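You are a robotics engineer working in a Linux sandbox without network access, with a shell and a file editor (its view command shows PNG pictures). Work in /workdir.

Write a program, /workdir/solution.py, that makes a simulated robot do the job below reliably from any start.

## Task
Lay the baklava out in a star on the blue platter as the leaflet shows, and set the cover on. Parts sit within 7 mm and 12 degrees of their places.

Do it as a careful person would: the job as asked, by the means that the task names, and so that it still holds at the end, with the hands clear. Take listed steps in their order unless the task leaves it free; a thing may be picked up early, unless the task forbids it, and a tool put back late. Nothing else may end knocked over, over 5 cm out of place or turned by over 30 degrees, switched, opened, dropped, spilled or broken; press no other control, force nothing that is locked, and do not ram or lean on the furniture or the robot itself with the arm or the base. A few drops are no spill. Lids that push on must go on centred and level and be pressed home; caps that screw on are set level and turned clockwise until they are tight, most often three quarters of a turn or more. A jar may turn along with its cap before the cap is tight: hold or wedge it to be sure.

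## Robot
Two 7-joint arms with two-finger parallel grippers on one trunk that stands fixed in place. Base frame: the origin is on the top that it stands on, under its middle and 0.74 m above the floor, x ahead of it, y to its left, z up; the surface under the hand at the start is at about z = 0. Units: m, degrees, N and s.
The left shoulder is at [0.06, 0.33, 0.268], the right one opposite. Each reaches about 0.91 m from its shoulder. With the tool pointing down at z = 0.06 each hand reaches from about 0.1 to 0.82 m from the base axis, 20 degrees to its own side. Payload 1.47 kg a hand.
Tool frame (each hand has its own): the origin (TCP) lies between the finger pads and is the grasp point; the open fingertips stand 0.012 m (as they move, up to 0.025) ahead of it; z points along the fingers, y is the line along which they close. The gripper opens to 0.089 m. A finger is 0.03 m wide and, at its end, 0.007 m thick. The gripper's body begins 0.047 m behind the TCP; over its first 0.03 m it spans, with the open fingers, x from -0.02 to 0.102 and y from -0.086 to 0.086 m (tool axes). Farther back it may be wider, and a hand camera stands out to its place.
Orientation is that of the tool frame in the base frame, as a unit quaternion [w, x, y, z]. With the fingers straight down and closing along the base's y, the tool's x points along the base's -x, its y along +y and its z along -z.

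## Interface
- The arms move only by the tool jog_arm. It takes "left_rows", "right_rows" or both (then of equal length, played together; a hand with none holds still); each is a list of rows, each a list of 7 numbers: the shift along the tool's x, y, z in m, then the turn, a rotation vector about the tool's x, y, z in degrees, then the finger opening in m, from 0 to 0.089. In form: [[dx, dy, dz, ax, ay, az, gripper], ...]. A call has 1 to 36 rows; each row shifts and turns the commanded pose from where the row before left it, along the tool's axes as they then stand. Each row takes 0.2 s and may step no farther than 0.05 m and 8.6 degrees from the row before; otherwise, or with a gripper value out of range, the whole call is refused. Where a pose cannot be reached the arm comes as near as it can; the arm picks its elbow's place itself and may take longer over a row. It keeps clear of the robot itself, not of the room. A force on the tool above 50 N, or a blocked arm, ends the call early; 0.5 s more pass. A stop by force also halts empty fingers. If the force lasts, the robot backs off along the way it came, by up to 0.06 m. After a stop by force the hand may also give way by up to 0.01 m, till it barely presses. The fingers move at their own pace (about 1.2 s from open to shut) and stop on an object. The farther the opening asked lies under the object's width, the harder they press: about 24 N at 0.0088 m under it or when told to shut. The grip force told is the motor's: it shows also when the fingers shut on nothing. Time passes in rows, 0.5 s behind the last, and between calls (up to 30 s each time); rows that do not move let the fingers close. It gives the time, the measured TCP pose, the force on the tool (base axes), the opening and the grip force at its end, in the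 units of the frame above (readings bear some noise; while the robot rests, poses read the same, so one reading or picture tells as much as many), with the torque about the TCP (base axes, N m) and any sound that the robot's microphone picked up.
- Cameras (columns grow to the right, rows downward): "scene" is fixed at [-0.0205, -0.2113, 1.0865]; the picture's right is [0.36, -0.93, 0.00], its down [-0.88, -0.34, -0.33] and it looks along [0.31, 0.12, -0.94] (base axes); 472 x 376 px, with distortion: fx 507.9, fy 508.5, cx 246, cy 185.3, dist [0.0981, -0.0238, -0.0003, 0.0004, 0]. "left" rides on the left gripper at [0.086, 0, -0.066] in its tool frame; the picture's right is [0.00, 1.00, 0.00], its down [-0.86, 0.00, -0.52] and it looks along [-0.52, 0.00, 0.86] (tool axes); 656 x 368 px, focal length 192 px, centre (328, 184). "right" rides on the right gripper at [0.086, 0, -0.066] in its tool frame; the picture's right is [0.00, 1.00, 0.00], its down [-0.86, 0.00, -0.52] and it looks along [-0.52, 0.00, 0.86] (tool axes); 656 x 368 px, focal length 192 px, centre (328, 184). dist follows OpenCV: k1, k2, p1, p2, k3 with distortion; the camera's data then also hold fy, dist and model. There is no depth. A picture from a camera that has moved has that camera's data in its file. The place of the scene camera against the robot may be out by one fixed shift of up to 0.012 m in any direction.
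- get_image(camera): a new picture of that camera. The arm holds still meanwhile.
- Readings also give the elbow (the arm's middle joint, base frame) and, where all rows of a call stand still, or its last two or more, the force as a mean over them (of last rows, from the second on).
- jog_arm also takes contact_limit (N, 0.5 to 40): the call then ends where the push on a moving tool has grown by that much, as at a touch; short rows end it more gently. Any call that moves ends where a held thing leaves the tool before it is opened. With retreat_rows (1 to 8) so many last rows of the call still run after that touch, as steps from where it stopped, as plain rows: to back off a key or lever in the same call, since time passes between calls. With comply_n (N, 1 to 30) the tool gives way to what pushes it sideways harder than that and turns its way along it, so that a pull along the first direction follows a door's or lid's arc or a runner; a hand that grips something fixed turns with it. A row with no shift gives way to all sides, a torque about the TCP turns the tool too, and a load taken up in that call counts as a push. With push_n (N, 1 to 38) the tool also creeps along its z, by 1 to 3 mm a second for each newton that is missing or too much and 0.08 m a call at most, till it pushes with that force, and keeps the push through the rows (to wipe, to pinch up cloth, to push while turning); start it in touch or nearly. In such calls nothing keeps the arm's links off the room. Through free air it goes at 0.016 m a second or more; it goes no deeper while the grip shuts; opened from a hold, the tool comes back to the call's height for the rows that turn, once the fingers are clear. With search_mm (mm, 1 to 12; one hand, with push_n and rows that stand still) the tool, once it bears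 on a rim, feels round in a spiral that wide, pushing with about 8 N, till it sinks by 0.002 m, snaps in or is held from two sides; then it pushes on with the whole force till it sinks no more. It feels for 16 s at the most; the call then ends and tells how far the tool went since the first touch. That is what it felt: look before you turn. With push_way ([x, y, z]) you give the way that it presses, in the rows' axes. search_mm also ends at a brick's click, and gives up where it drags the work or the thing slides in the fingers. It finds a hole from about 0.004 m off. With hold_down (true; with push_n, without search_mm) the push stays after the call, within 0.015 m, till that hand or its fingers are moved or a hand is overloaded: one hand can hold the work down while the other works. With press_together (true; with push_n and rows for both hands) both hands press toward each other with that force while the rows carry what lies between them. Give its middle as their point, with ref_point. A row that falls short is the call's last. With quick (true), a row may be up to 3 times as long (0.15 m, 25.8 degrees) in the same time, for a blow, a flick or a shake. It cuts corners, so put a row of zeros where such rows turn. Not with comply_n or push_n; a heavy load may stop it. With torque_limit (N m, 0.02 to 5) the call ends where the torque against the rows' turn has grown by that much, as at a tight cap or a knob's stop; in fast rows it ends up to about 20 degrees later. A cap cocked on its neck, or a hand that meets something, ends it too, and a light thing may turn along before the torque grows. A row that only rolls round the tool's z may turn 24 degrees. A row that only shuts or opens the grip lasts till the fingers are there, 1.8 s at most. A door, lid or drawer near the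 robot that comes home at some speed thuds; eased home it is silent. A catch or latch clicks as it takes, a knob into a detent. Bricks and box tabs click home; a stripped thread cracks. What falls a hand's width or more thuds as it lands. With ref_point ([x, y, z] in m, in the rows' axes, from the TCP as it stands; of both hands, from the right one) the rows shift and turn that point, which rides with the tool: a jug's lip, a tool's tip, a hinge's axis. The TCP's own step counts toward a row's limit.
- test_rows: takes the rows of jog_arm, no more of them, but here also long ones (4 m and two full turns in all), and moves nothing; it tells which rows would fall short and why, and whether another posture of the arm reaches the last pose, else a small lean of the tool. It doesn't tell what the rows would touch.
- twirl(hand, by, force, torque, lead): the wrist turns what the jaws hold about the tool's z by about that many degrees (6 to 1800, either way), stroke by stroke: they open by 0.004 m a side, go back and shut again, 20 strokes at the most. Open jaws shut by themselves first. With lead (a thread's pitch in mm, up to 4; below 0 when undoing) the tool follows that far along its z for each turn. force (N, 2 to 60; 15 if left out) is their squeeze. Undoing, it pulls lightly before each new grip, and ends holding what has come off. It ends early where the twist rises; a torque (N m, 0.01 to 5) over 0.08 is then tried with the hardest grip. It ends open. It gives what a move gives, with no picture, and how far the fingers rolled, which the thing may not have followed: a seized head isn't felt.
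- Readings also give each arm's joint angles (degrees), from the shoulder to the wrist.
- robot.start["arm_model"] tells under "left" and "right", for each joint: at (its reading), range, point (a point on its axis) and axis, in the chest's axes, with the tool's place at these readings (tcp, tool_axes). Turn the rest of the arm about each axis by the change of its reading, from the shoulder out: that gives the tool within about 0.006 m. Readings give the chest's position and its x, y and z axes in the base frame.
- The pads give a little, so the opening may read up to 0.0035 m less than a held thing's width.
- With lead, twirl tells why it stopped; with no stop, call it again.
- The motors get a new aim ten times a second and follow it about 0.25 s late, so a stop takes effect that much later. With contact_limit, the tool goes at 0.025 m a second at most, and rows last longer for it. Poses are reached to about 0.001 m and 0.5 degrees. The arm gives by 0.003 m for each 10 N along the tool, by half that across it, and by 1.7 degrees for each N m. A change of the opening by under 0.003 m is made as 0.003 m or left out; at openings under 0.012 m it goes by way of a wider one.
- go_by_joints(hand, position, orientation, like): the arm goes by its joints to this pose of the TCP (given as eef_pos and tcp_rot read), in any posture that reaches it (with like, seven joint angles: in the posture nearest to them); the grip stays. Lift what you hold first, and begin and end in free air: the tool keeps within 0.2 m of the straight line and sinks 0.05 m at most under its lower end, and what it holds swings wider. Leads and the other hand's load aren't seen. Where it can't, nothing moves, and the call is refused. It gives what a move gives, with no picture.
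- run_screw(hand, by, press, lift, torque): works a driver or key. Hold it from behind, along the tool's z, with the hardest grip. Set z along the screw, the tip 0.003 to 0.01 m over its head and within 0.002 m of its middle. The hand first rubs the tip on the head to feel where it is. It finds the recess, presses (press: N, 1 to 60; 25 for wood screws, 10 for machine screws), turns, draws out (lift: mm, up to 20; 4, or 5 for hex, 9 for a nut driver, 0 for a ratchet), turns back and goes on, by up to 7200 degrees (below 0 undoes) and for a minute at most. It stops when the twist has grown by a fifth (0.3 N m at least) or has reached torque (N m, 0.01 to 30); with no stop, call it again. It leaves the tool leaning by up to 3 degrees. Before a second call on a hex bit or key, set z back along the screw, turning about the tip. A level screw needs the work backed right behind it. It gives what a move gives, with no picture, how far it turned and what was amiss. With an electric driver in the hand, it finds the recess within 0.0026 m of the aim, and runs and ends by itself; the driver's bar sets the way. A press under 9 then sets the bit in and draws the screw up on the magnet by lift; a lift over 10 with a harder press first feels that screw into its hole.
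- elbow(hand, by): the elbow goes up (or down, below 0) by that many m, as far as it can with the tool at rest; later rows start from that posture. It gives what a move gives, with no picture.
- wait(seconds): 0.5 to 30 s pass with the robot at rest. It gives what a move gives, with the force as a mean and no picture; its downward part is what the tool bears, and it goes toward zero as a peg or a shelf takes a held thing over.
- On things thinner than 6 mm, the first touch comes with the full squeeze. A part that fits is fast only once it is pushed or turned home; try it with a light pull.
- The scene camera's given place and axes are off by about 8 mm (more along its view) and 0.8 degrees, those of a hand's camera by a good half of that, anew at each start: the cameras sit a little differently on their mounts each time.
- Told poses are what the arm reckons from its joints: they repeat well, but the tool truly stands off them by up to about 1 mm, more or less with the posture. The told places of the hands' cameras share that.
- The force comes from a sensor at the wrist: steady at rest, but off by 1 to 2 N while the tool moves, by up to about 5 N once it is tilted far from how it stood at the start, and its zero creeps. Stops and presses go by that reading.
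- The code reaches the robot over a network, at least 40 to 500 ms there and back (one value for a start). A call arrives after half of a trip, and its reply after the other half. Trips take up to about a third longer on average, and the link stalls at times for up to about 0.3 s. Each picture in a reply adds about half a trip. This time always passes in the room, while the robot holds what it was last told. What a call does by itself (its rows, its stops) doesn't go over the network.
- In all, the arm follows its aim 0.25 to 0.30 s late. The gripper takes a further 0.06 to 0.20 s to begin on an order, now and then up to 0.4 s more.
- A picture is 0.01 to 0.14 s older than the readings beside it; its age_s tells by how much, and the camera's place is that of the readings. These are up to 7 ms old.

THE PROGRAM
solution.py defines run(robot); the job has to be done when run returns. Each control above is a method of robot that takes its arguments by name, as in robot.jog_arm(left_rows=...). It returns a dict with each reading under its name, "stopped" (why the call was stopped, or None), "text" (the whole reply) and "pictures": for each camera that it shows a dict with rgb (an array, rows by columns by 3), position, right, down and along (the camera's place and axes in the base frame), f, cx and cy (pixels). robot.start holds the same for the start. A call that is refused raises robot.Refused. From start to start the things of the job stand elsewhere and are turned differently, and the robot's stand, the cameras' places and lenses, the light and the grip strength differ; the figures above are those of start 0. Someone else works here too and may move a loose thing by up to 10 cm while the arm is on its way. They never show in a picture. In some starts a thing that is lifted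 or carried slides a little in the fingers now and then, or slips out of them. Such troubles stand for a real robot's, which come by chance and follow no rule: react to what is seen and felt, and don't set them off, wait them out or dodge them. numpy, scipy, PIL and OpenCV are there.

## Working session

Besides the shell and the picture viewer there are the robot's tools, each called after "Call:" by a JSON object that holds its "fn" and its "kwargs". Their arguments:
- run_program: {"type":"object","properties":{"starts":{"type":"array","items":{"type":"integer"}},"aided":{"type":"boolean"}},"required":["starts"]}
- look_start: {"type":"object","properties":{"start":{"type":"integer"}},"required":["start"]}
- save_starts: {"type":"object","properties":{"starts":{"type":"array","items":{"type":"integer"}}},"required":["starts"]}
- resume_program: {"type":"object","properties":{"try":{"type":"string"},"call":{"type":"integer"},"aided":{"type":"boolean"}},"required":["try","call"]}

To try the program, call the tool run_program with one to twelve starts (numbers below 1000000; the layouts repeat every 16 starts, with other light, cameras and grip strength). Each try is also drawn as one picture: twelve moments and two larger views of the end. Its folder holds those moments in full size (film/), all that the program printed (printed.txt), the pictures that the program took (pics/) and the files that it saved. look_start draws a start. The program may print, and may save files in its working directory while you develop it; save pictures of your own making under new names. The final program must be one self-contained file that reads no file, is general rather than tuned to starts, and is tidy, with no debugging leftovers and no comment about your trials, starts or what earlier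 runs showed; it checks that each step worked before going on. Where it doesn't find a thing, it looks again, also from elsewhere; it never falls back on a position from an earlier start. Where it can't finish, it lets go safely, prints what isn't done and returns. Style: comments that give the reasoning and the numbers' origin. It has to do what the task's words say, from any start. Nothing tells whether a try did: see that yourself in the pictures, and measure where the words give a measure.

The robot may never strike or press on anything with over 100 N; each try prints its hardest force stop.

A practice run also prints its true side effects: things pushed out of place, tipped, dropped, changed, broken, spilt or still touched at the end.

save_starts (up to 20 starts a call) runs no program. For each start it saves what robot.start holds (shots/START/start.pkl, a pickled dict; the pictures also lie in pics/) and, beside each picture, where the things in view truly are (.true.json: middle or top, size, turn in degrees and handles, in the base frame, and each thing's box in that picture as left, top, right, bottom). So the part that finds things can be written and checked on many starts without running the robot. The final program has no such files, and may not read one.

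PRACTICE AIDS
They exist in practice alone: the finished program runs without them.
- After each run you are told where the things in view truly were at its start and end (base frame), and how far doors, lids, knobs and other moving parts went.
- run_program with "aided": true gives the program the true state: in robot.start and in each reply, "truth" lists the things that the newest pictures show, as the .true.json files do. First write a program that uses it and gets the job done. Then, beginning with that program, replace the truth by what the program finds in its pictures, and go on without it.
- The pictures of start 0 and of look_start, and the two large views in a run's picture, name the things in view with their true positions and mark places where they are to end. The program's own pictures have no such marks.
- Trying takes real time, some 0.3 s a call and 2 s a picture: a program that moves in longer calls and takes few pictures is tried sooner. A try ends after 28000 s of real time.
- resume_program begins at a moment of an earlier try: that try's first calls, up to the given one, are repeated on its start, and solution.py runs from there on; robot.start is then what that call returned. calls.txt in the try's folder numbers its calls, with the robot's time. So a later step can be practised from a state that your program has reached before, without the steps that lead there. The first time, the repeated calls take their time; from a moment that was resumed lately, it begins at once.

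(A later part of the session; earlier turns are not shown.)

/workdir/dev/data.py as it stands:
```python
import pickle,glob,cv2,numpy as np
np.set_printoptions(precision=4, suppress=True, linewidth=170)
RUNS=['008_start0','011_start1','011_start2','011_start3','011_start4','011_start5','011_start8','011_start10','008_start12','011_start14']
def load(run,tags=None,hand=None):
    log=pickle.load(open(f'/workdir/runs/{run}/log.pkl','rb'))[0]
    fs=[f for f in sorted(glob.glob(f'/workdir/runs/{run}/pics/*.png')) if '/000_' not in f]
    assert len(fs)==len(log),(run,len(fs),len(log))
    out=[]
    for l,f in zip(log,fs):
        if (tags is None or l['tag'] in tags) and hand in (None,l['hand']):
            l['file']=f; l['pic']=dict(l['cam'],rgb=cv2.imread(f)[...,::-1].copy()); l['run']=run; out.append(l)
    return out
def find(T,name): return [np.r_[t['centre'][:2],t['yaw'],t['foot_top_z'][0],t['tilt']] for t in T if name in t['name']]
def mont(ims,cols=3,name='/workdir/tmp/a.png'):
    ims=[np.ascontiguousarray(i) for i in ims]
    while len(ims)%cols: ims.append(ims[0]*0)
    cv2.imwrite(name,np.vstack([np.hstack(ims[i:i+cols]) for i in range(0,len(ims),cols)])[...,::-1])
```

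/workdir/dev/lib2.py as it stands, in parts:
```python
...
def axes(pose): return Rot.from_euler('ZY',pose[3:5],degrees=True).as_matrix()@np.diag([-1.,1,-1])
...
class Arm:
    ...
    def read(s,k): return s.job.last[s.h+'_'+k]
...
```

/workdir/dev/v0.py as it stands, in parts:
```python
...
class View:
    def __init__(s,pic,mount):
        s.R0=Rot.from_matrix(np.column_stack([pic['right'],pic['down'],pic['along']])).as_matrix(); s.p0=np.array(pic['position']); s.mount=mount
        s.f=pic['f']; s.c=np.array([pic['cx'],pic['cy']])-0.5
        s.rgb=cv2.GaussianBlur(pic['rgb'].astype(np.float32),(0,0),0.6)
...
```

```bash
mkdir -p /workdir/dev/src && cd /workdir/dev && cat > src/a_head.py <<'E'
import itertools

import cv2
import numpy as np
from scipy.ndimage import gaussian_filter1d, maximum_filter, maximum_filter1d
from scipy.optimize import least_squares
from scipy.spatial.transform import Rotation as Rot

UP = np.array([0.0, 0.0, 1.0])


def unit(degrees):
    return np.stack([np.cos(np.radians(degrees)), np.sin(np.radians(degrees))], -1)


def bearing(vector):
    return np.degrees(np.arctan2(vector[1], vector[0]))


def wrap(degrees, period=360):
    return (degrees + period / 2) % period - period / 2


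def length(vectors):
    return np.linalg.norm(vectors, axis=-1)


def turned(order, angles):
    return Rot.from_euler(order, angles, degrees=True).as_matrix()


def raised(points, z):
    """Points of the plane, put at the height z."""
    return np.concatenate([points, np.zeros_like(points[..., :1]) + z], -1)


def along(starts, ends, count, margin=0.0):
    """count points on each line from start to end, and the line's direction at each."""
    share = np.linspace(margin, 1 - margin, count)[:, None]
    way = (ends - starts)[:, None]
    points = starts[:, None] + share * way
    return points.reshape(-1, starts.shape[1]), np.repeat(way[:, 0] / length(way), count, 0)


def hexagon(apothem):
    return apothem / np.cos(np.pi / 6) * unit(60 * np.arange(6))


def outside(points, polygon):
    """Distance of each point from a convex, counter-clockwise polygon; below 0 inside it."""
    side = np.roll(polygon, -1, 0) - polygon
    rel = points[..., None, :2] - polygon
    share = np.clip((rel * side).sum(-1) / (side ** 2).sum(-1), 0, 1)
    distance = length(rel - share[..., None] * side).min(-1)
    within = (side[:, 0] * rel[..., 1] >= side[:, 1] * rel[..., 0]).all(-1)
    return np.where(within, -distance, distance)


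class Thing:
    """A rigid thing's place: its own origin and axes in the base frame."""

    def __init__(self, origin, axes, kind=None):
        self.origin, self.axes, self.kind = np.array(origin, float), axes, kind

    @property
    def xy(self):
        return self.origin[:2]

    @property
    def yaw(self):
        return bearing(self.axes[:, 0])

    @property
    def tilt(self):
        return np.degrees(np.arccos(np.clip(self.axes[2, 2], -1, 1)))

    def world(self, points):
        return self.origin + points @ self.axes.T

    def local(self, points):
        return (points - self.origin) @ self.axes

    def flat(self, polygon):
        return self.world(raised(polygon, 0))[:, :2]

    def moved(self, twist):
        """The thing shifted by twist[:3] (m) and turned about its origin by twist[3:] (degrees)."""
        turn = Rot.from_rotvec(twist[3:], degrees=True).as_matrix()
        return Thing(self.origin + twist[:3], turn @ self.axes, self.kind)


def standing(xy, z, yaw, kind=None):
    return Thing([*xy, z], turned('z', yaw), kind)


RHOMBUS = np.array([[0.0325, 0], [0, 0.0188], [-0.0325, 0], [0, -0.0188]])
HEIGHT = 0.025
CORNERS = np.vstack([raised(RHOMBUS, HEIGHT / 2), raised(RHOMBUS, -HEIGHT / 2)])
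NORMALS = np.vstack([raised(unit(np.array([60, 120, 240, 300])), 0), UP, -UP])
DEPTHS = (CORNERS @ NORMALS.T).max(0)
EDGES = np.array([edge for i, j in enumerate((1, 2, 3, 0))
                  for edge in ((i, j, i, 4), (i + 4, j + 4, i, 5), (j, j + 4, i, j))])
E
cat > src/b_vision.py <<'E'


class View:
    """A hand camera's picture, with what is needed to compare it with a model."""

    def __init__(self, picture, mount, tool, gap):
        self.told = Thing(picture['position'], Rot.from_matrix(np.column_stack(
            [picture['right'], picture['down'], picture['along']])).as_matrix())
        self.mount, self.focal = mount, picture['f']
        self.middle = np.array([picture['cx'], picture['cy']]) - 0.5
        self.rgb = cv2.GaussianBlur(np.float32(picture['rgb']), (0, 0), 0.8)
        light = cv2.GaussianBlur(self.rgb.mean(2), (0, 0), 4)[..., None] + 15
        mixed = self.rgb @ np.float32([[0.33, 0.8, -0.6], [0.33, 0, 1.2], [0.33, -0.8, -0.6]])
        gx, gy = (cv2.Sobel(mixed, -1, *way, scale=1 / 8) / light for way in ((1, 0), (0, 1)))
        strength = np.sqrt((gx ** 2 + gy ** 2).sum(2)) + 1e-6
        self.edges = np.dstack([(gx ** 2 - gy ** 2).sum(2) / strength, (2 * gx * gy).sum(2) / strength])
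        self.free = np.zeros(strength.shape, np.float32)
        self.free[3:-36, 3:-3] = 1
        for side in (1, -1):
            for wide, tip in ((0.016, 0.026), (0.05, -0.022)):
                box = itertools.product((-0.017, 0.017), side * (gap / 2 + np.array([-0.001, wide])), (-0.06, tip))
                hull = cv2.convexHull(np.int32(self.project(tool.world(np.array(list(box))))))
                cv2.fillConvexPoly(self.free, hull, 0)

    @property
    def eye(self):
        return self.told.world(self.mount[:3])

    def project(self, points, mount=None):
        mount = self.mount if mount is None else mount
        seen = (self.told.local(points) - mount[:3]) @ Rot.from_rotvec(mount[3:], degrees=True).as_matrix()
        return self.middle + self.focal * seen[..., :2] / np.maximum(seen[..., 2:], 0.005)

    def across(self, points, directions):
        """Where these points of lines show, and the picture's direction across each line."""
        pixels = self.project(points)
        way = self.project(points + 0.001 * directions) - pixels
        return pixels, way[:, ::-1] * [-1, 1] / (length(way)[:, None] + 1e-9)

    def edge_profile(self, pixels, normals, offsets):
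        """How strong an edge with that normal is at each offset (px) along the normal."""
        field = sample(self.edges, pixels[:, None] + offsets[:, None] * normals[:, None])
        x, y = normals.T[..., None]
        return np.maximum(field[..., 0] * (x * x - y * y) + field[..., 1] * 2 * x * y, 0)

    def shows(self, points):
        return sample(self.free, self.project(points)[None])[0] > 0.99


def sample(image, pixels):
    return cv2.remap(image, np.float32(pixels), None, cv2.INTER_LINEAR)


def hidden(view, points, pieces):
    """Which of the points lie behind one of the pieces (each sight line is cut by its six faces)."""
    behind = np.zeros(len(points), bool)
    for piece in pieces:
        near = piece.local(view.eye) @ NORMALS.T - DEPTHS - 0.001
        far = piece.local(points) @ NORMALS.T - DEPTHS - 0.001
        cut = near / (near - far + 1e-12)
        behind |= np.where(near > far, cut, 0).max(1) < np.where(near > far, 1, cut).min(1)
    return behind


def outline(piece, view, others=()):
    """Points on the piece's visible outline, with their directions."""
    facing = piece.local(view.eye) @ NORMALS.T > DEPTHS
    edges = EDGES[(facing[EDGES[:, 2]] != facing[EDGES[:, 3]]) & (EDGES[:, 3] > 3)]
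    corners = piece.world(CORNERS)
    points, directions = along(corners[edges[:, 0]], corners[edges[:, 1]], 14, 0.08)
    near = [other for other in others if length(other.origin - piece.origin) < 0.1]
    seen = view.shows(points) & ~hidden(view, points, near)
    return points[seen], directions[seen]


SLIDE = np.diag([0.001, 0.001, 0.001, 2.5, 2.5, 2.5])[[0, 1, 5]]
FAINT = 0.04


def measure(thing, views, lines, motions, offsets):
    profiles, slopes = [np.zeros((0, len(offsets)))], [np.zeros((0, len(motions)))]
    for view in views:
        points, directions = lines(thing, view)
        if len(points):
            pixels, normals = view.across(points, directions)
            own = thing.local(points)
            profiles.append(view.edge_profile(pixels, normals, offsets))
            slopes.append(np.column_stack([((view.project(thing.moved(motion).world(own)) - pixels) * normals).sum(1)
                                           for motion in motions]))
    profile = np.vstack(profiles)
    return profile ** 2 / (maximum_filter1d(profile, 7, axis=1) ** 2 + FAINT ** 2), np.vstack(slopes)


def fit(thing, views, lines, motions=SLIDE, search=5):
    offsets = np.arange(-20, 20.1, 0.5)
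    if search:
        profile, slope = measure(thing, views, lines, motions, offsets)
        steps = np.array(list(itertools.product(np.arange(-search, search + 0.1, 0.5), repeat=len(motions))))
        index = np.clip(np.rint(2 * steps @ slope.T).astype(int) + 40, 0, 80)
        thing = thing.moved(steps[profile[np.arange(len(profile)), index].sum(1).argmax()] @ motions)
    profile, slope = measure(thing, views, lines, motions, offsets)
    step = np.zeros(len(motions))
    for width in np.geomspace(1.5, 0.7, 20):
        weight = profile * np.exp(-0.5 * ((offsets - (slope @ step)[:, None]) / width) ** 2)
        total = weight.sum(1)
        step = np.linalg.solve(slope.T @ (slope * total[:, None]) + np.eye(len(step)), slope.T @ (weight @ offsets))
    index = np.clip(np.rint(2 * slope @ step).astype(int) + 40, 0, 80)
    return thing.moved(step @ motions), profile[np.arange(len(profile)), index].sum() / max(len(profile), 35)
E
cat > tl.py <<'E'
from data import *
import glob
for _f in sorted(glob.glob('/workdir/dev/src/[a-y]*.py')): exec(compile(open(_f).read(),_f,'exec'))
mounts=pickle.load(open('/workdir/dev/mounts.pkl','rb'))
def mkview(l,m=None):
    h=l['hand']; tool=Thing(l['last'][h+'_eef_pos'],Rot.from_quat(l['last'][h+'_tcp_rot'],scalar_first=True).as_matrix())
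    v=View(l['pic'],mounts[l['run'],h] if m is None else m,tool,l['last'][h+'_finger_gap']); v.tool=tool; v.raw=l['pic']['rgb']; return v
def tpieces(T): return [standing(t['centre'][:2],t['foot_top_z'][0]+HEIGHT/2,t['yaw'],t['name'].split()[0]) for t in T if t['name'].endswith('baklava')]
def draw(v,things,k=1,centre=None,size=280,cols=((255,0,0),(0,255,255),(255,255,0)),lines=None):
    if centre is None: M=np.array([[k,0,0.5*k-.5],[0,k,0.5*k-.5]],float); sz=(int(656*k),int(368*k))
    else: c=v.project(centre); M=np.array([[k,0,size/2-k*c[0]],[0,k,size/2-k*c[1]]]); sz=(size,size)
    im=cv2.warpAffine(v.raw,M,sz,flags=cv2.INTER_CUBIC); im=np.clip(im*1.35,0,255).astype(np.uint8)
    for group,col in zip(things,cols):
        for t in group:
            P,_=(lines or outline)(t,v)
            for q in v.project(P): cv2.circle(im,tuple(np.round(M@np.r_[q,1]).astype(int)),1 if k>1 else 0,col,-1)
    return im
E
cat > t4.py <<'E'
from tl import *
import time
rng=np.random.default_rng(0); res={}; bad=[]; t0=time.time()
for r in RUNS:
    for l in load(r,['survey','hover','placed','final']):
        v=mkview(l); P=tpieces(l['truth'])
        if not P: continue
        todo=P if l['tag'] in('survey','final') else [min(P,key=lambda p:length(p.xy-v.tool.xy))]
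        for p in todo:
            O=[q for q in P if q is not p]
            if len(outline(p,v,O)[0])<25: continue
            g,s=fit(p.moved(rng.uniform(-3,3,3)@SLIDE),[v],lambda t,v:outline(t,v,O))
            e=(g.xy-p.xy)*1e3; d=p.xy-v.eye[:2]; d/=length(d)
            res.setdefault((l['tag'],p.kind),[]).append([length(e),e@d,wrap(g.yaw-p.yaw),s])
            if length(e)>2.6 or s<0.5:
                im=draw(v,[[p],[g]],3,p.origin); cv2.putText(im,f"{r[4:]} {l['tag']} {length(e):.1f} {s:.2f}",(2,12),0,0.45,(255,255,0)); bad.append(im)
for k,a in sorted(res.items()):
    a=np.array(a); print(k,len(a),'err med/95/max',np.percentile(a[:,0],[50,95,100]).round(1),'radial',a[:,1].mean().round(2),'yaw',np.abs(a[:,2]).max().round(1),'score',np.percentile(a[:,3],[0,5,50]).round(2))
print(len(bad),time.time()-t0); mont(bad[:35],7)
E
python t4.py
```

```text
('final', 'chocolate') 26 err med/95/max [1.8 3.3 4.3] radial 1.0 yaw 3.3 score [0.38 0.44 0.75]
('final', 'pistachio') 59 err med/95/max [2.9 4.6 8.5] radial 1.2 yaw 4.2 score [0.61 0.62 0.74]
('final', 'walnut') 27 err med/95/max [3.4 4.6 5. ] radial 2.65 yaw 5.2 score [0.58 0.59 0.64]
('hover', 'chocolate') 37 err med/95/max [1.7 3.3 3.8] radial 1.33 yaw 3.4 score [0.53 0.57 0.65]
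('hover', 'pistachio') 78 err med/95/max [1.8 3.1 3.5] radial -0.66 yaw 3.1 score [0.59 0.63 0.72]
('hover', 'walnut') 32 err med/95/max [2.8 3.6 3.8] radial 2.06 yaw 3.7 score [0.54 0.55 0.62]
('placed', 'chocolate') 26 err med/95/max [0.9 6.5 8. ] radial 1.5 yaw 3.4 score [0.55 0.6  0.69]
('placed', 'pistachio') 58 err med/95/max [2.2 3.4 4.8] radial -0.16 yaw 3.6 score [0.67 0.69 0.76]
('placed', 'walnut') 27 err med/95/max [3.7 7.1 7.1] radial 3.67 yaw 7.4 score [0.57 0.59 0.65]
('survey', 'chocolate') 48 err med/95/max [1.1 2.1 2.8] radial 0.62 yaw 1.8 score [0.57 0.69 0.88]
('survey', 'pistachio') 71 err med/95/max [2.2 4.6 9.3] radial -1.0 yaw 3.6 score [0.58 0.64 0.72]
('survey', 'walnut') 45 err med/95/max [1.1 2.5 2.9] radial 0.81 yaw 3.0 score [0.57 0.61 0.72]
171 14.279411554336548
```

View /workdir/tmp/a.png

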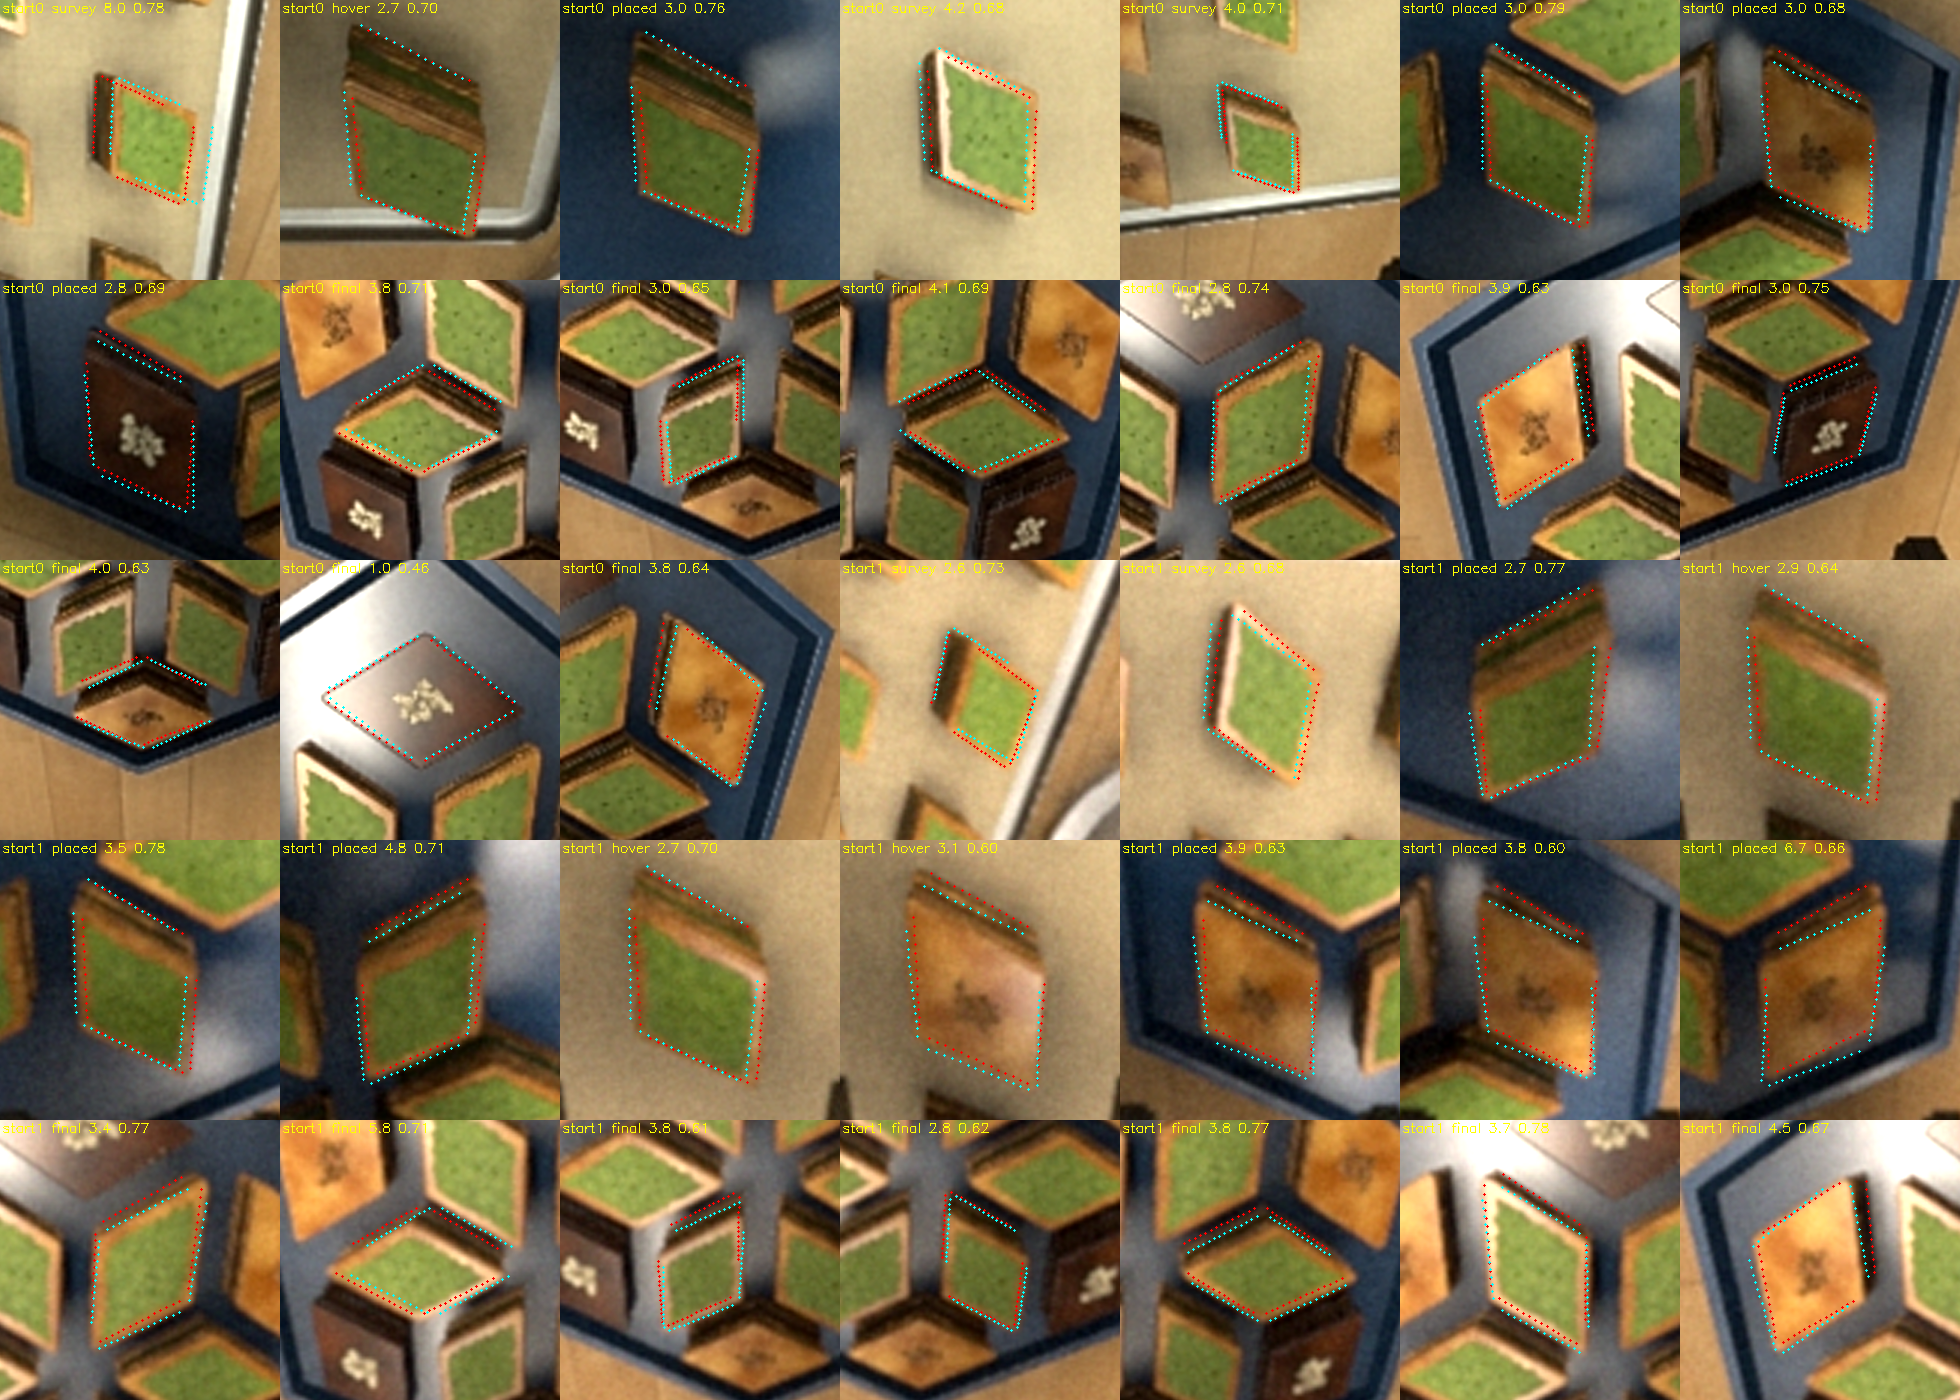

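```bash
cd /workdir/dev && cat > t5.py <<'E'
from tl import *
acc={}
for r in RUNS:
    for l in load(r,['survey','hover','placed','final']):
        v=mkview(l); P=tpieces(l['truth'])
        for p in P:
            if p.origin[2]>0.021 or length(p.xy-v.eye[:2])>0.14: continue
            for i in range(4):
                n=p.axes@NORMALS[i]; t=np.cross(UP,n)
                for nm,z in (('top',0.0125),('bot',-0.0125)):
                    c=p.world((CORNERS[i]+CORNERS[(i+1)%4])/2*[1,1,0]); c+=UP*z-n*((c-p.origin)@n)
                    sl=((c+n*0.017-v.eye)@n)/(v.eye[2]-c[2])
                    if nm=='bot' and sl>0: continue
                    d=np.arange(0.011,0.023,0.0005); Q=c+d[None,:,None]*n+np.linspace(-.012,.012,9)[:,None,None]*t
                    if not v.shows(Q[:,12]).all() or hidden(v,Q[:,12],[q for q in P if q is not p]).any(): continue
                    px,nn=v.across(Q.reshape(-1,3),t[None]); pr=v.edge_profile(px,nn,np.zeros(1)).reshape(9,-1).mean(0)
                    acc.setdefault((p.kind,'plat' if p.origin[2]>0.018 else 'tray',nm,round(sl*3)/3),[]).append(pr)
print(' '*38,' '.join('%4.1f'%x for x in d*1e3))
for k,a in sorted(acc.items()):
    if len(a)>8: print('%9s %s %s %5.2f n=%4d        '%(*k,len(a)),' '.join('%4d'%x for x in np.mean(a,0)*1000))
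E
python t5.py
```

```text
                                       11.0 11.5 12.0 12.5 13.0 13.5 14.0 14.5 15.0 15.5 16.0 16.5 17.0 17.5 18.0 18.5 19.0 19.5 20.0 20.5 21.0 21.5 22.0 22.5
chocolate plat bot -0.33 n=  43           40   42   50   59   69   83  101  116  134  155  178  188  177  150  118   92   81   84   95  109  122  133  137  133
chocolate plat top -0.33 n=  39           11   12   11   11   11   13   17   24   33   47   65   83   91   86   77   69   59   47   48   52   60   69   76   87
chocolate plat top  0.00 n=  95            8    9   10   10   11   13   19   30   48   73  102  127  141  140  123   97   68   43   24   13    7    6    5    5
chocolate plat top  0.33 n=  13            4    4    4    6    9   15   24   35   52   81  119  152  171  167  147  107   71   62   76   92  103  105   97   86
chocolate plat top  0.67 n=  36           11    9    8    9   11   16   25   40   60   87  121  158  189  205  203  185  158  129  104   89   83   82   86   92
chocolate tray bot -0.67 n=  41           83   78   69   56   50   62   99  156  208  233  227  198  157  112   72   44   29   23   22   23   23   23   22   21
chocolate tray bot -0.33 n= 139           44   42   45   52   58   63   69   84  112  149  179  192  182  151  113   77   49   32   23   19   17   16   15   15
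chocolate tray bot  0.00 n=  34           29   31   33   40   50   57   65   77   97  134  163  161  134   98   67   48   38   31   25   22   20   20   19   19
chocolate tray top -1.00 n=  12            7    9   14   25   46   71   78   80   85   76   76   83  104   91   67   64   59   38   29   26   27   25   39   51
chocolate tray top -0.67 n=  31           13   12   13   14   18   27   37   44   48   48   46   49   51   52   46   35   23   18   22   33   49   63   73   73
chocolate tray top -0.33 n= 117            5    5    5    7   10   16   24   36   45   50   52   52   52   52   51   50   54   64   71   72   73   74   75   76
chocolate tray top  0.00 n=  83           11   11   11   11   11   12   15   21   32   49   73  102  130  140  128  105   82   60   42   29   22   21   18   15
chocolate tray top  0.33 n=  76           15   14   14   14   16   19   26   39   65  104  153  200  230  238  219  177  126   79   45   24   13    8    7    7
chocolate tray top  0.67 n=  96           15   15   15   15   17   20   25   33   50   83  134  189  228  241  222  176  123   79   51   39   36   35   32   27
chocolate tray top  1.00 n=  11           28   20   16   15   15   16   17   21   33   64  112  165  199  222  255  278  267  233  190  159  129  105   82   62
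pistachio plat bot -0.67 n=  53          114  105   96   89   86   87   96  114  140  169  194  212  219  213  196  171  142  113   87   67   53   44   38   35
pistachio plat bot -0.33 n= 467          120  125  130  130  121  108   97   94  102  121  145  166  177  176  163  146  131  122  118  118  117  114  109  102
pistachio plat bot  0.00 n= 270           73   87  102  113  116  114  112  116  129  149  172  191  200  193  169  135  100   70   49   35   27   22   20   19
pistachio plat top -0.67 n= 220           68   89  110  125  132  128  116  100   93  104  132  166  195  207  201  181  156  134  119  112  112  116  118  114
pistachio plat top -0.33 n= 404           39   59   82  105  122  128  122  107   93   93  114  150  187  208  209  191  166  143  129  126  129  128  118  103
pistachio plat top  0.00 n= 390           22   39   61   85  107  118  116  105   95  102  130  170  206  223  219  197  162  122   85   57   37   24   17   13
pistachio plat top  0.33 n= 452           12   22   37   58   83  105  121  125  124  129  154  200  252  288  293  264  212  154  105   72   55   51   53   58
pistachio plat top  0.67 n= 303           16   25   40   59   80  101  117  129  138  154  182  221  262  292  302  286  250  203  157  116   84   62   49   40
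pistachio plat top  1.00 n=  63           13   19   28   41   58   77   96  113  126  137  152  182  231  288  334  351  335  288  228  170  125   96   78   68
pistachio tray bot -0.67 n=  53           67   63   55   47   41   37   39   51   76  107  138  154  145  118   87   63   50   43   39   35   31   27   24   21
pistachio tray bot -0.33 n= 122           88   86   84   83   80   74   65   59   61   74   94  114  125  122  108   87   67   53   46   43   40   37   33   29
pistachio tray bot  0.00 n=  84           68   67   71   80   88   96  103  107  110  111  107   99   85   71   61   57   55   54   49   43   37   33   29   25
pistachio tray top -1.00 n=  10          104  122  134  135  124  104   86   74   71   78   94  118  141  143  120   90   61   37   21   14   16   25   37   50
pistachio tray top -0.67 n=  65           57   80  103  121  128  123  106   84   68   63   73   96  118  129  123  102   73   48   35   34   39   47   56   60
pistachio tray top -0.33 n= 109           38   59   83  107  125  131  123  105   85   75   83  104  130  147  147  132  110   91   81   76   70   62   58   57
pistachio tray top  0.00 n= 203           22   36   56   79   99  109  107   94   80   76   85  101  114  114   99   76   56   37   27   24   22   20   18   16
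pistachio tray top  0.33 n= 142           17   27   42   60   79   93   99   95   84   75   73   79   86   84   71   50   31   18   11    7    6    5    5    5
pistachio tray top  0.67 n=  86           13   19   30   44   61   79   94  105  110  110  107  105  102   95   83   68   53   40   31   26   23   21   21   22
pistachio tray top  1.00 n=  61           13   18   26   38   54   73   92  110  125  137  148  156  158  154  147  144  144  143  137  124  108   92   78   69
   walnut plat bot -0.33 n=  62          183  164  141  129  124  113   96   90  109  145  182  207  214  201  173  139  106   79   62   57   60   68   79   91
   walnut plat top -0.33 n=  61            7    7    7    7    9   13   21   34   51   74  101  128  158  186  201  196  178  154  129  109  100  100  107  119
   walnut plat top  0.00 n= 182            6    7    7    8    8   10   14   23   43   74  117  168  215  244  241  207  158  109   70   42   24   16   13   14
   walnut plat top  0.33 n=  26            9   11   12   13   16   21   32   52   82  126  180  238  282  294  275  238  196  151  109   75   52   40   38   43
   walnut plat top  0.67 n=  45            8    8    8    8    9   10   13   21   37   65  105  158  216  266  291  281  238  180  133  110  106  105  101   95
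   walnut tray bot -0.67 n=  32          110   98   75   54   48   53   60   73   94  115  124  123  112   94   71   50   34   26   23   23   24   24   24   24
   walnut tray bot -0.33 n=  98           76   70   73   78   72   60   50   50   60   74   89   99   97   83   65   46   32   24   20   19   19   18   18   17
   walnut tray bot  0.00 n=  72           14   20   25   32   46   64   76   76   70   68   74   85   89   82   68   55   44   36   31   28   25   22   20   18
   walnut tray top -1.00 n=   9            7    8   10   15   23   34   43   54   67   74   84   96  112  118  107   88   72   51   41   34   29   34   53   75
   walnut tray top -0.67 n=  28           12   12   11   11   13   17   25   36   45   55   68   88  107  117  116  106   86   65   50   51   63   77   94  109
   walnut tray top -0.33 n=  86            5    5    5    5    6    8   12   20   32   47   62   78   92  101  104   98   87   78   75   74   71   62   59   59
   walnut tray top  0.00 n= 173            9    9    9   10   10   12   16   24   37   54   71   87   96   97   87   71   55   43   32   24   19   16   13   12
   walnut tray top  0.33 n=  83            9   10   10   11   11   13   16   21   31   46   65   82   91   91   81   65   47   32   21   14   10    8    7    6
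   walnut tray top  0.67 n=  78           10   10   11   12   13   14   16   20   29   43   62   83   99  106  103   87   67   46   30   19   12    9    7    7
   walnut tray top  1.00 n=  13           13   14   14   14   14   14   16   21   30   43   58   74   90  101  106  103   95   82   70   60   52   47   46   46
```

```bash
cd /workdir/dev && python - <<'E'
s=open('src/a_head.py').read()
s=s.replace("RHOMBUS = np.array([[0.0325, 0], [0, 0.0188], [-0.0325, 0], [0, -0.0188]])","WIDTH = 0.0348\nRHOMBUS = WIDTH * np.array([[1, 0], [0, 3 ** -0.5], [-1, 0], [0, -3 ** -0.5]])")
s=s.replace("raised(RHOMBUS, -HEIGHT / 2)","raised(0.96 * RHOMBUS, -HEIGHT / 2)")
open('src/a_head.py','w').write(s)
s=open('src/b_vision.py').read()
a=s.index("    edges = EDGES[(facing"); b=s.index("    near = [other")
s=s[:a]+'''    edges = EDGES[facing[EDGES[:, 2:]].any(1) & (EDGES[:, 3] > 3)]
    ends = CORNERS[edges[:, :2]]
    if piece.kind == 'pistachio' and facing[4]:
        ends = np.vstack([ends, CORNERS[EDGES[::3, :2]] * [0.78, 0.78, 1]])
    points, directions = along(piece.world(ends[:, 0]), piece.world(ends[:, 1]), 10, 0.12)
'''+s[b:]
open('src/b_vision.py','w').write(s)
E
sed -i 's/<25: continue/<35: continue/' t4.py; python t4.py
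```

```text
('final', 'chocolate') 26 err med/95/max [1.1 2.2 2.2] radial 0.33 yaw 1.8 score [0.65 0.66 0.84]
('final', 'pistachio') 59 err med/95/max [1.1 1.7 2.1] radial 0.47 yaw 1.5 score [0.7  0.75 0.82]
('final', 'walnut') 26 err med/95/max [1.1 2.2 2.7] radial 0.45 yaw 1.8 score [0.75 0.78 0.9 ]
('hover', 'chocolate') 37 err med/95/max [0.7 1.4 1.6] radial 0.3 yaw 1.1 score [0.68 0.71 0.8 ]
('hover', 'pistachio') 78 err med/95/max [0.8 1.7 2.1] radial 0.29 yaw 1.6 score [0.66 0.68 0.74]
('hover', 'walnut') 32 err med/95/max [0.8 1.4 1.6] radial 0.04 yaw 1.7 score [0.7  0.72 0.76]
('placed', 'chocolate') 26 err med/95/max [0.6 1.4 1.9] radial 0.14 yaw 1.1 score [0.69 0.7  0.78]
('placed', 'pistachio') 58 err med/95/max [0.7 1.8 2.5] radial 0.21 yaw 0.9 score [0.75 0.77 0.81]
('placed', 'walnut') 27 err med/95/max [0.6 1.5 1.5] radial -0.11 yaw 1.4 score [0.74 0.78 0.83]
('survey', 'chocolate') 48 err med/95/max [0.9 2.  3.1] radial 0.27 yaw 1.1 score [0.68 0.69 0.73]
('survey', 'pistachio') 70 err med/95/max [0.7 2.  2.7] radial 0.23 yaw 1.4 score [0.66 0.68 0.76]
('survey', 'walnut') 45 err med/95/max [0.8 1.4 1.6] radial 0.01 yaw 2.1 score [0.67 0.71 0.8 ]
3 14.330746412277222
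```

View /workdir/tmp/a.png

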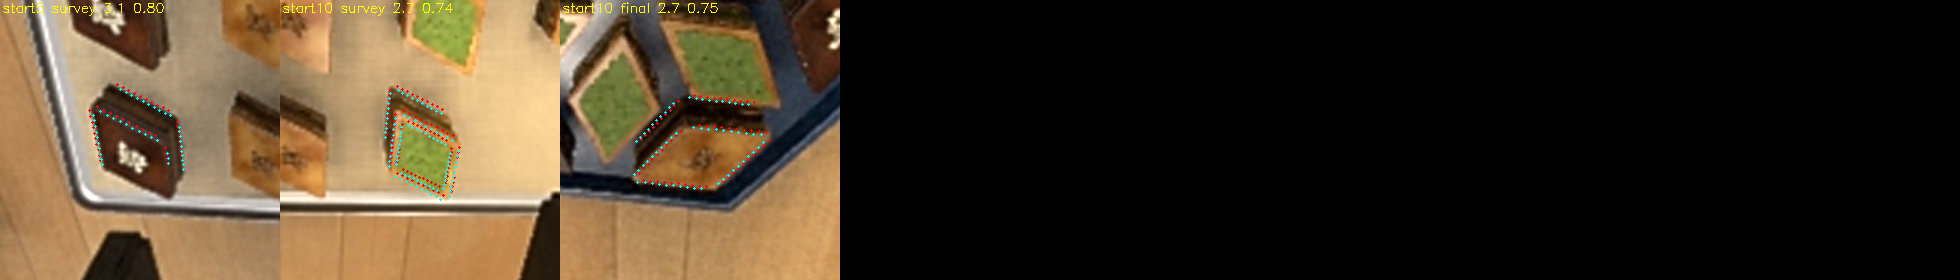

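```bash
cd /workdir/dev && cat > src/c_arm.py <<'E'


SIDE = {'left': 1, 'right': -1}
SHOULDER = {'left': np.array([0.06, 0.33, 0.268]), 'right': np.array([0.06, -0.33, 0.268])}
DOWN = np.diag([-1.0, 1.0, -1.0])
OPEN = 0.089


def tool_at(pose):
    return Thing(pose[:3], turned('ZYX', pose[3:]) @ DOWN)


def pose_of(xy, z, yaw, lean=0.0, roll=0.0):
    return np.array([*xy, z, yaw, lean, roll], float)


def shifted(pose, shift):
    return pose + np.r_[shift, 0, 0, 0]


def at_height(pose, z):
    return shifted(pose, (z - pose[2]) * UP)


class Arm:
    def __init__(self, robot, hand):
        self.robot, self.hand, self.reply = robot, hand, robot.start
        self.gap, self.mount = OPEN, np.zeros(6)
        self.take_measured_pose()

    def read(self, name):
        return self.reply[f'{self.hand}_{name}']

    @property
    def tool(self):
        w, x, y, z = self.read('tcp_rot')
        return Thing(self.read('eef_pos'), Rot.from_quat([x, y, z, w]).as_matrix())

    def easy_yaw(self, xy):
        return bearing(xy - SHOULDER[self.hand][:2]) + SIDE[self.hand] * 180

    def take_measured_pose(self):
        tool = self.tool
        yaw, lean, roll = Rot.from_matrix(tool.axes @ DOWN).as_euler('ZYX', degrees=True)
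        wound = self.easy_yaw(tool.xy) + SIDE[self.hand] * self.read('joint angles')[6]
        self.pose = np.r_[tool.origin, wound + wrap(yaw - wound), lean, roll]

    def rows(self, poses, step, turn):
        rows, last = [], tool_at(self.pose)
        for start, goal in zip([self.pose, *poses], poses):
            count = int(np.ceil(max(1, length((goal - start)[:3]) / step, length((goal - start)[3:]) / turn)))
            for tool in map(tool_at, np.linspace(start, goal, count + 1)[1:]):
                twist = Rot.from_matrix(last.axes.T @ tool.axes).as_rotvec(degrees=True)
                rows.append(np.r_[last.local(tool.origin), twist, self.gap].tolist())
                last = tool
        return rows

    def move(self, *poses, step=0.035, turn=7.0, gap=None, **limits):
        self.gap = self.gap if gap is None else gap
        rows = self.rows(poses, step, turn)
        for first in range(0, len(rows), 36):
            self.reply = self.robot.jog_arm(**{f'{self.hand}_rows': rows[first:first + 36]}, **limits)
            if self.reply['stopped']:
                break
        if self.reply['stopped'] or length(self.tool.origin - poses[-1][:3]) > 0.004:
            self.take_measured_pose()
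            return False
        self.pose = poses[-1]
        return True

    def grip(self, gap):
        self.move(self.pose, self.pose, gap=gap)

    def route(self, start, goal):
        def pushed_out(pose):
            for hand, shoulder in SHOULDER.items():
                away = np.r_[pose[:2] - shoulder[:2], 0]
                keep = 0.25 if hand == self.hand else 0.21
                pose = shifted(pose, away * max(0, keep / length(away) - 1))
            return pose
        poses = [start, *map(pushed_out, np.linspace(pushed_out(start), pushed_out(goal), 5)), goal]
        return [b for a, b in zip(poses, poses[1:]) if not np.allclose(a, b)] + [goal]

    def travel(self, goal, **how):
        return self.move(*self.route(self.pose, goal), **how)

    def reaches(self, poses):
        return 'every row is in reach' in self.robot.test_rows(**{f'{self.hand}_rows': self.rows(poses, 1, 60)})

    def look(self):
        picture = self.robot.get_image(camera=self.hand)['pictures'][self.hand]
        return View(picture, self.mount, self.tool, self.read('finger_gap'))
E
cat > zlog.py <<'E'


import pickle
np.set_printoptions(precision=4, suppress=True, linewidth=170)
class Spy:
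    def __init__(s,r):
        s.r=r; s.start=r.start; s.Refused=r.Refused; s.log=[]; s.calls=[]; s.last=r.start; s.tag='x'; s.truth=None
    def test_rows(s,**k):
        r=s.r.test_rows(**k)
        if 'every row is in reach' not in r: print('  test:',r['text'][:150])
        return r
    def jog_arm(s,**k):
        r=s.last=s.r.jog_arm(**k); s.calls.append({a:v for a,v in r.items() if a not in ('text','pictures')})
        extra={a:v for a,v in r.items() if not a.startswith(('left_','right_','chest')) and a not in('text','truth','pictures','time','stopped') and 'allow' not in a}
        if extra and 'contact_limit' not in k: print('  t',r['time'],str(extra)[:200])
        return r
    def get_image(s,camera):
        import sys
        r=s.r.get_image(camera=camera); s.truth=r.get('truth')
        s.log.append(dict(tag=s.tag if s.tag!='x' else sys._getframe(2).f_code.co_name,hand=camera,cam={k:v for k,v in r['pictures'][camera].items() if k!='rgb'},truth=r.get('truth'),last={k:v for k,v in s.last.items() if k not in('pictures','truth','text','arm_model')}))
        return r
def find(T,name): return [np.r_[t['centre'][:2],t['yaw'],t['foot_top_z'][0],t['tilt']] for t in T if name in t['name']]
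_run=run
def run(robot):
    global SPY
    SPY=Spy(robot)
    try: _run(SPY)
    finally: pickle.dump((SPY.log,SPY.calls),open('log.pkl','wb'))
E
cat > mess.py <<'E'

def run(robot):
    L,R=Arm(robot,'left'),Arm(robot,'right')
    for a in (L,R):
        p=a.pose.copy(); p[0]=min(p[0],0.38); p[2]=max(p[2],0.27); a.move(p)
    def park(a): a.move(at_height(a.pose,max(a.pose[2],0.17))); a.travel(pose_of([0.36,SIDE[a.hand]*0.56],0.24,SIDE[a.hand]*110))
    def survey(a,xy,z,tag):
        robot.tag=tag; ys=a.easy_yaw(xy)+np.array([-105,0,105])
        if abs(a.pose[3]-ys[2])<abs(a.pose[3]-ys[0]): ys=ys[::-1]
        a.move(at_height(a.pose,max(a.pose[2],0.15))); T={}
        for y in ys:
            if not a.travel(pose_of(xy,z,y),gap=OPEN): print('SHORT survey',xy,y,a.pose,a.read('joint angles'))
            a.look(); T.update({(t['name'],*np.round(t['centre'],3)):t for t in robot.truth})
        return list(T.values())
    park(R)
    L.travel(pose_of([0.3,-0.06],0.26,90,10)); robot.tag='wide'; L.look(); pl=find(robot.truth,'sided')[0]
    rng=np.random.default_rng(int(abs(pl[0]*1e5+pl[1]*1e3)))
    T=survey(L,pl[:2],0.19,'calib'); tr=find(T,'tray')[0]
    T=survey(L,tr[:2],0.21,'tray0')
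    stock=[p for k in('pist','walnut','choc') for p in find(T,k) if length(p[:2]-SHOULDER['left'][:2])>0.21 and p[0]>0.23]
    rng.shuffle(stock); put=[]
    modes=['platter','near','side','table','onrim','crowd','side2','drop']
    for i,(p,mode) in enumerate(zip(stock,modes)):
        yaw=100+wrap(p[2]-30-100,180); g=pose_of(p[:2],0.0335,yaw)
        L.travel(at_height(g,0.1),gap=0.05); robot.tag='hover'; L.look()
        if min(length(q[:2]-p[:2]) for q in find(robot.truth,'o baklava')+find(robot.truth,'t baklava')+find(robot.truth,'e baklava'))<0.003:
            L.move(at_height(g,0.061),at_height(g,0.061),step=0.012); robot.tag='low'; L.look()
            L.move(at_height(g,0.0335 if i%2==0 else rng.uniform(0.036,0.046)),step=0.005,contact_limit=3); L.grip(0.0328); L.move(at_height(g,0.095),at_height(g,0.095),step=0.012)
            if i<3: robot.tag='lifted'; L.look()
            y=rng.uniform(50,150); roll=0; z=0.052
            if mode=='platter': xy=pl[:2]+rng.uniform(-.04,.04,2)
            if mode=='near': xy=put[0]+0.046*unit(rng.uniform(0,360)); z=0.062
            if mode=='side': xy=pl[:2]+0.065*unit(bearing(pl[:2]-put[-1])); roll=rng.choice([-65,65]); z=0.068; y=rng.uniform(150,180) if roll>0 else rng.uniform(150,180); roll=65
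            if mode=='table': xy=(pl[:2]+tr[:2])/2+[rng.choice([-.07,.07]),-0.025]
            if mode=='onrim': xy=pl[:2]+0.1*unit(rng.uniform(0,360)); z=0.06
            if mode=='crowd': xy=p[:2]+0.033*unit(rng.uniform(0,360)); z=0.062
            if mode=='side2': xy=stock[0][:2]; roll=65; z=0.068; y=rng.uniform(100,130)
            if mode=='drop': xy=pl[:2]+rng.uniform(-.05,.05,2); z=0.09
            if not L.travel(pose_of(xy,0.095,y)): print('SHORT carry')
            robot.tag='over'; L.look()
            way=[pose_of(xy,0.105,y,0,roll),pose_of(xy,z,y,0,roll)]
            if roll and not L.reaches(way): way=[w*[1,1,1,1,1,-1] for w in way]
            if roll and not L.reaches(way): way=[w*[1,1,1,1,1,0] for w in way]
            L.move(way[0]); L.move(way[1],step=0.005,contact_limit=4)
            print(mode,L.pose); L.grip(0.06 if roll else 0.04)
            L.move(shifted(L.pose,-0.04*L.tool.axes[:,2]),pose_of(xy,0.13,y)); put.append(xy)
        else: put.append(pl[:2]); print('moved')
        if i in (3,min(7,len(stock)-1)):
            survey(L,pl[:2],0.19,f'mess{i>3}'); T=survey(L,tr[:2],0.21,f'mess{i>3}')
    park(L)
    T=survey(R,pl[:2],0.19,'calib'); cv=find(T,'cover')[0]
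    R.move(at_height(R.pose,0.23))
    away=cv[:2]-SHOULDER['right'][:2]; c=SHOULDER['right'][:2]+away*max(1,0.25/length(away))
    T=survey(R,c,0.22,'cover')
E
cat src/[a-c]*.py mess.py zlog.py > ../solution.py
```

```text
(no output)
```

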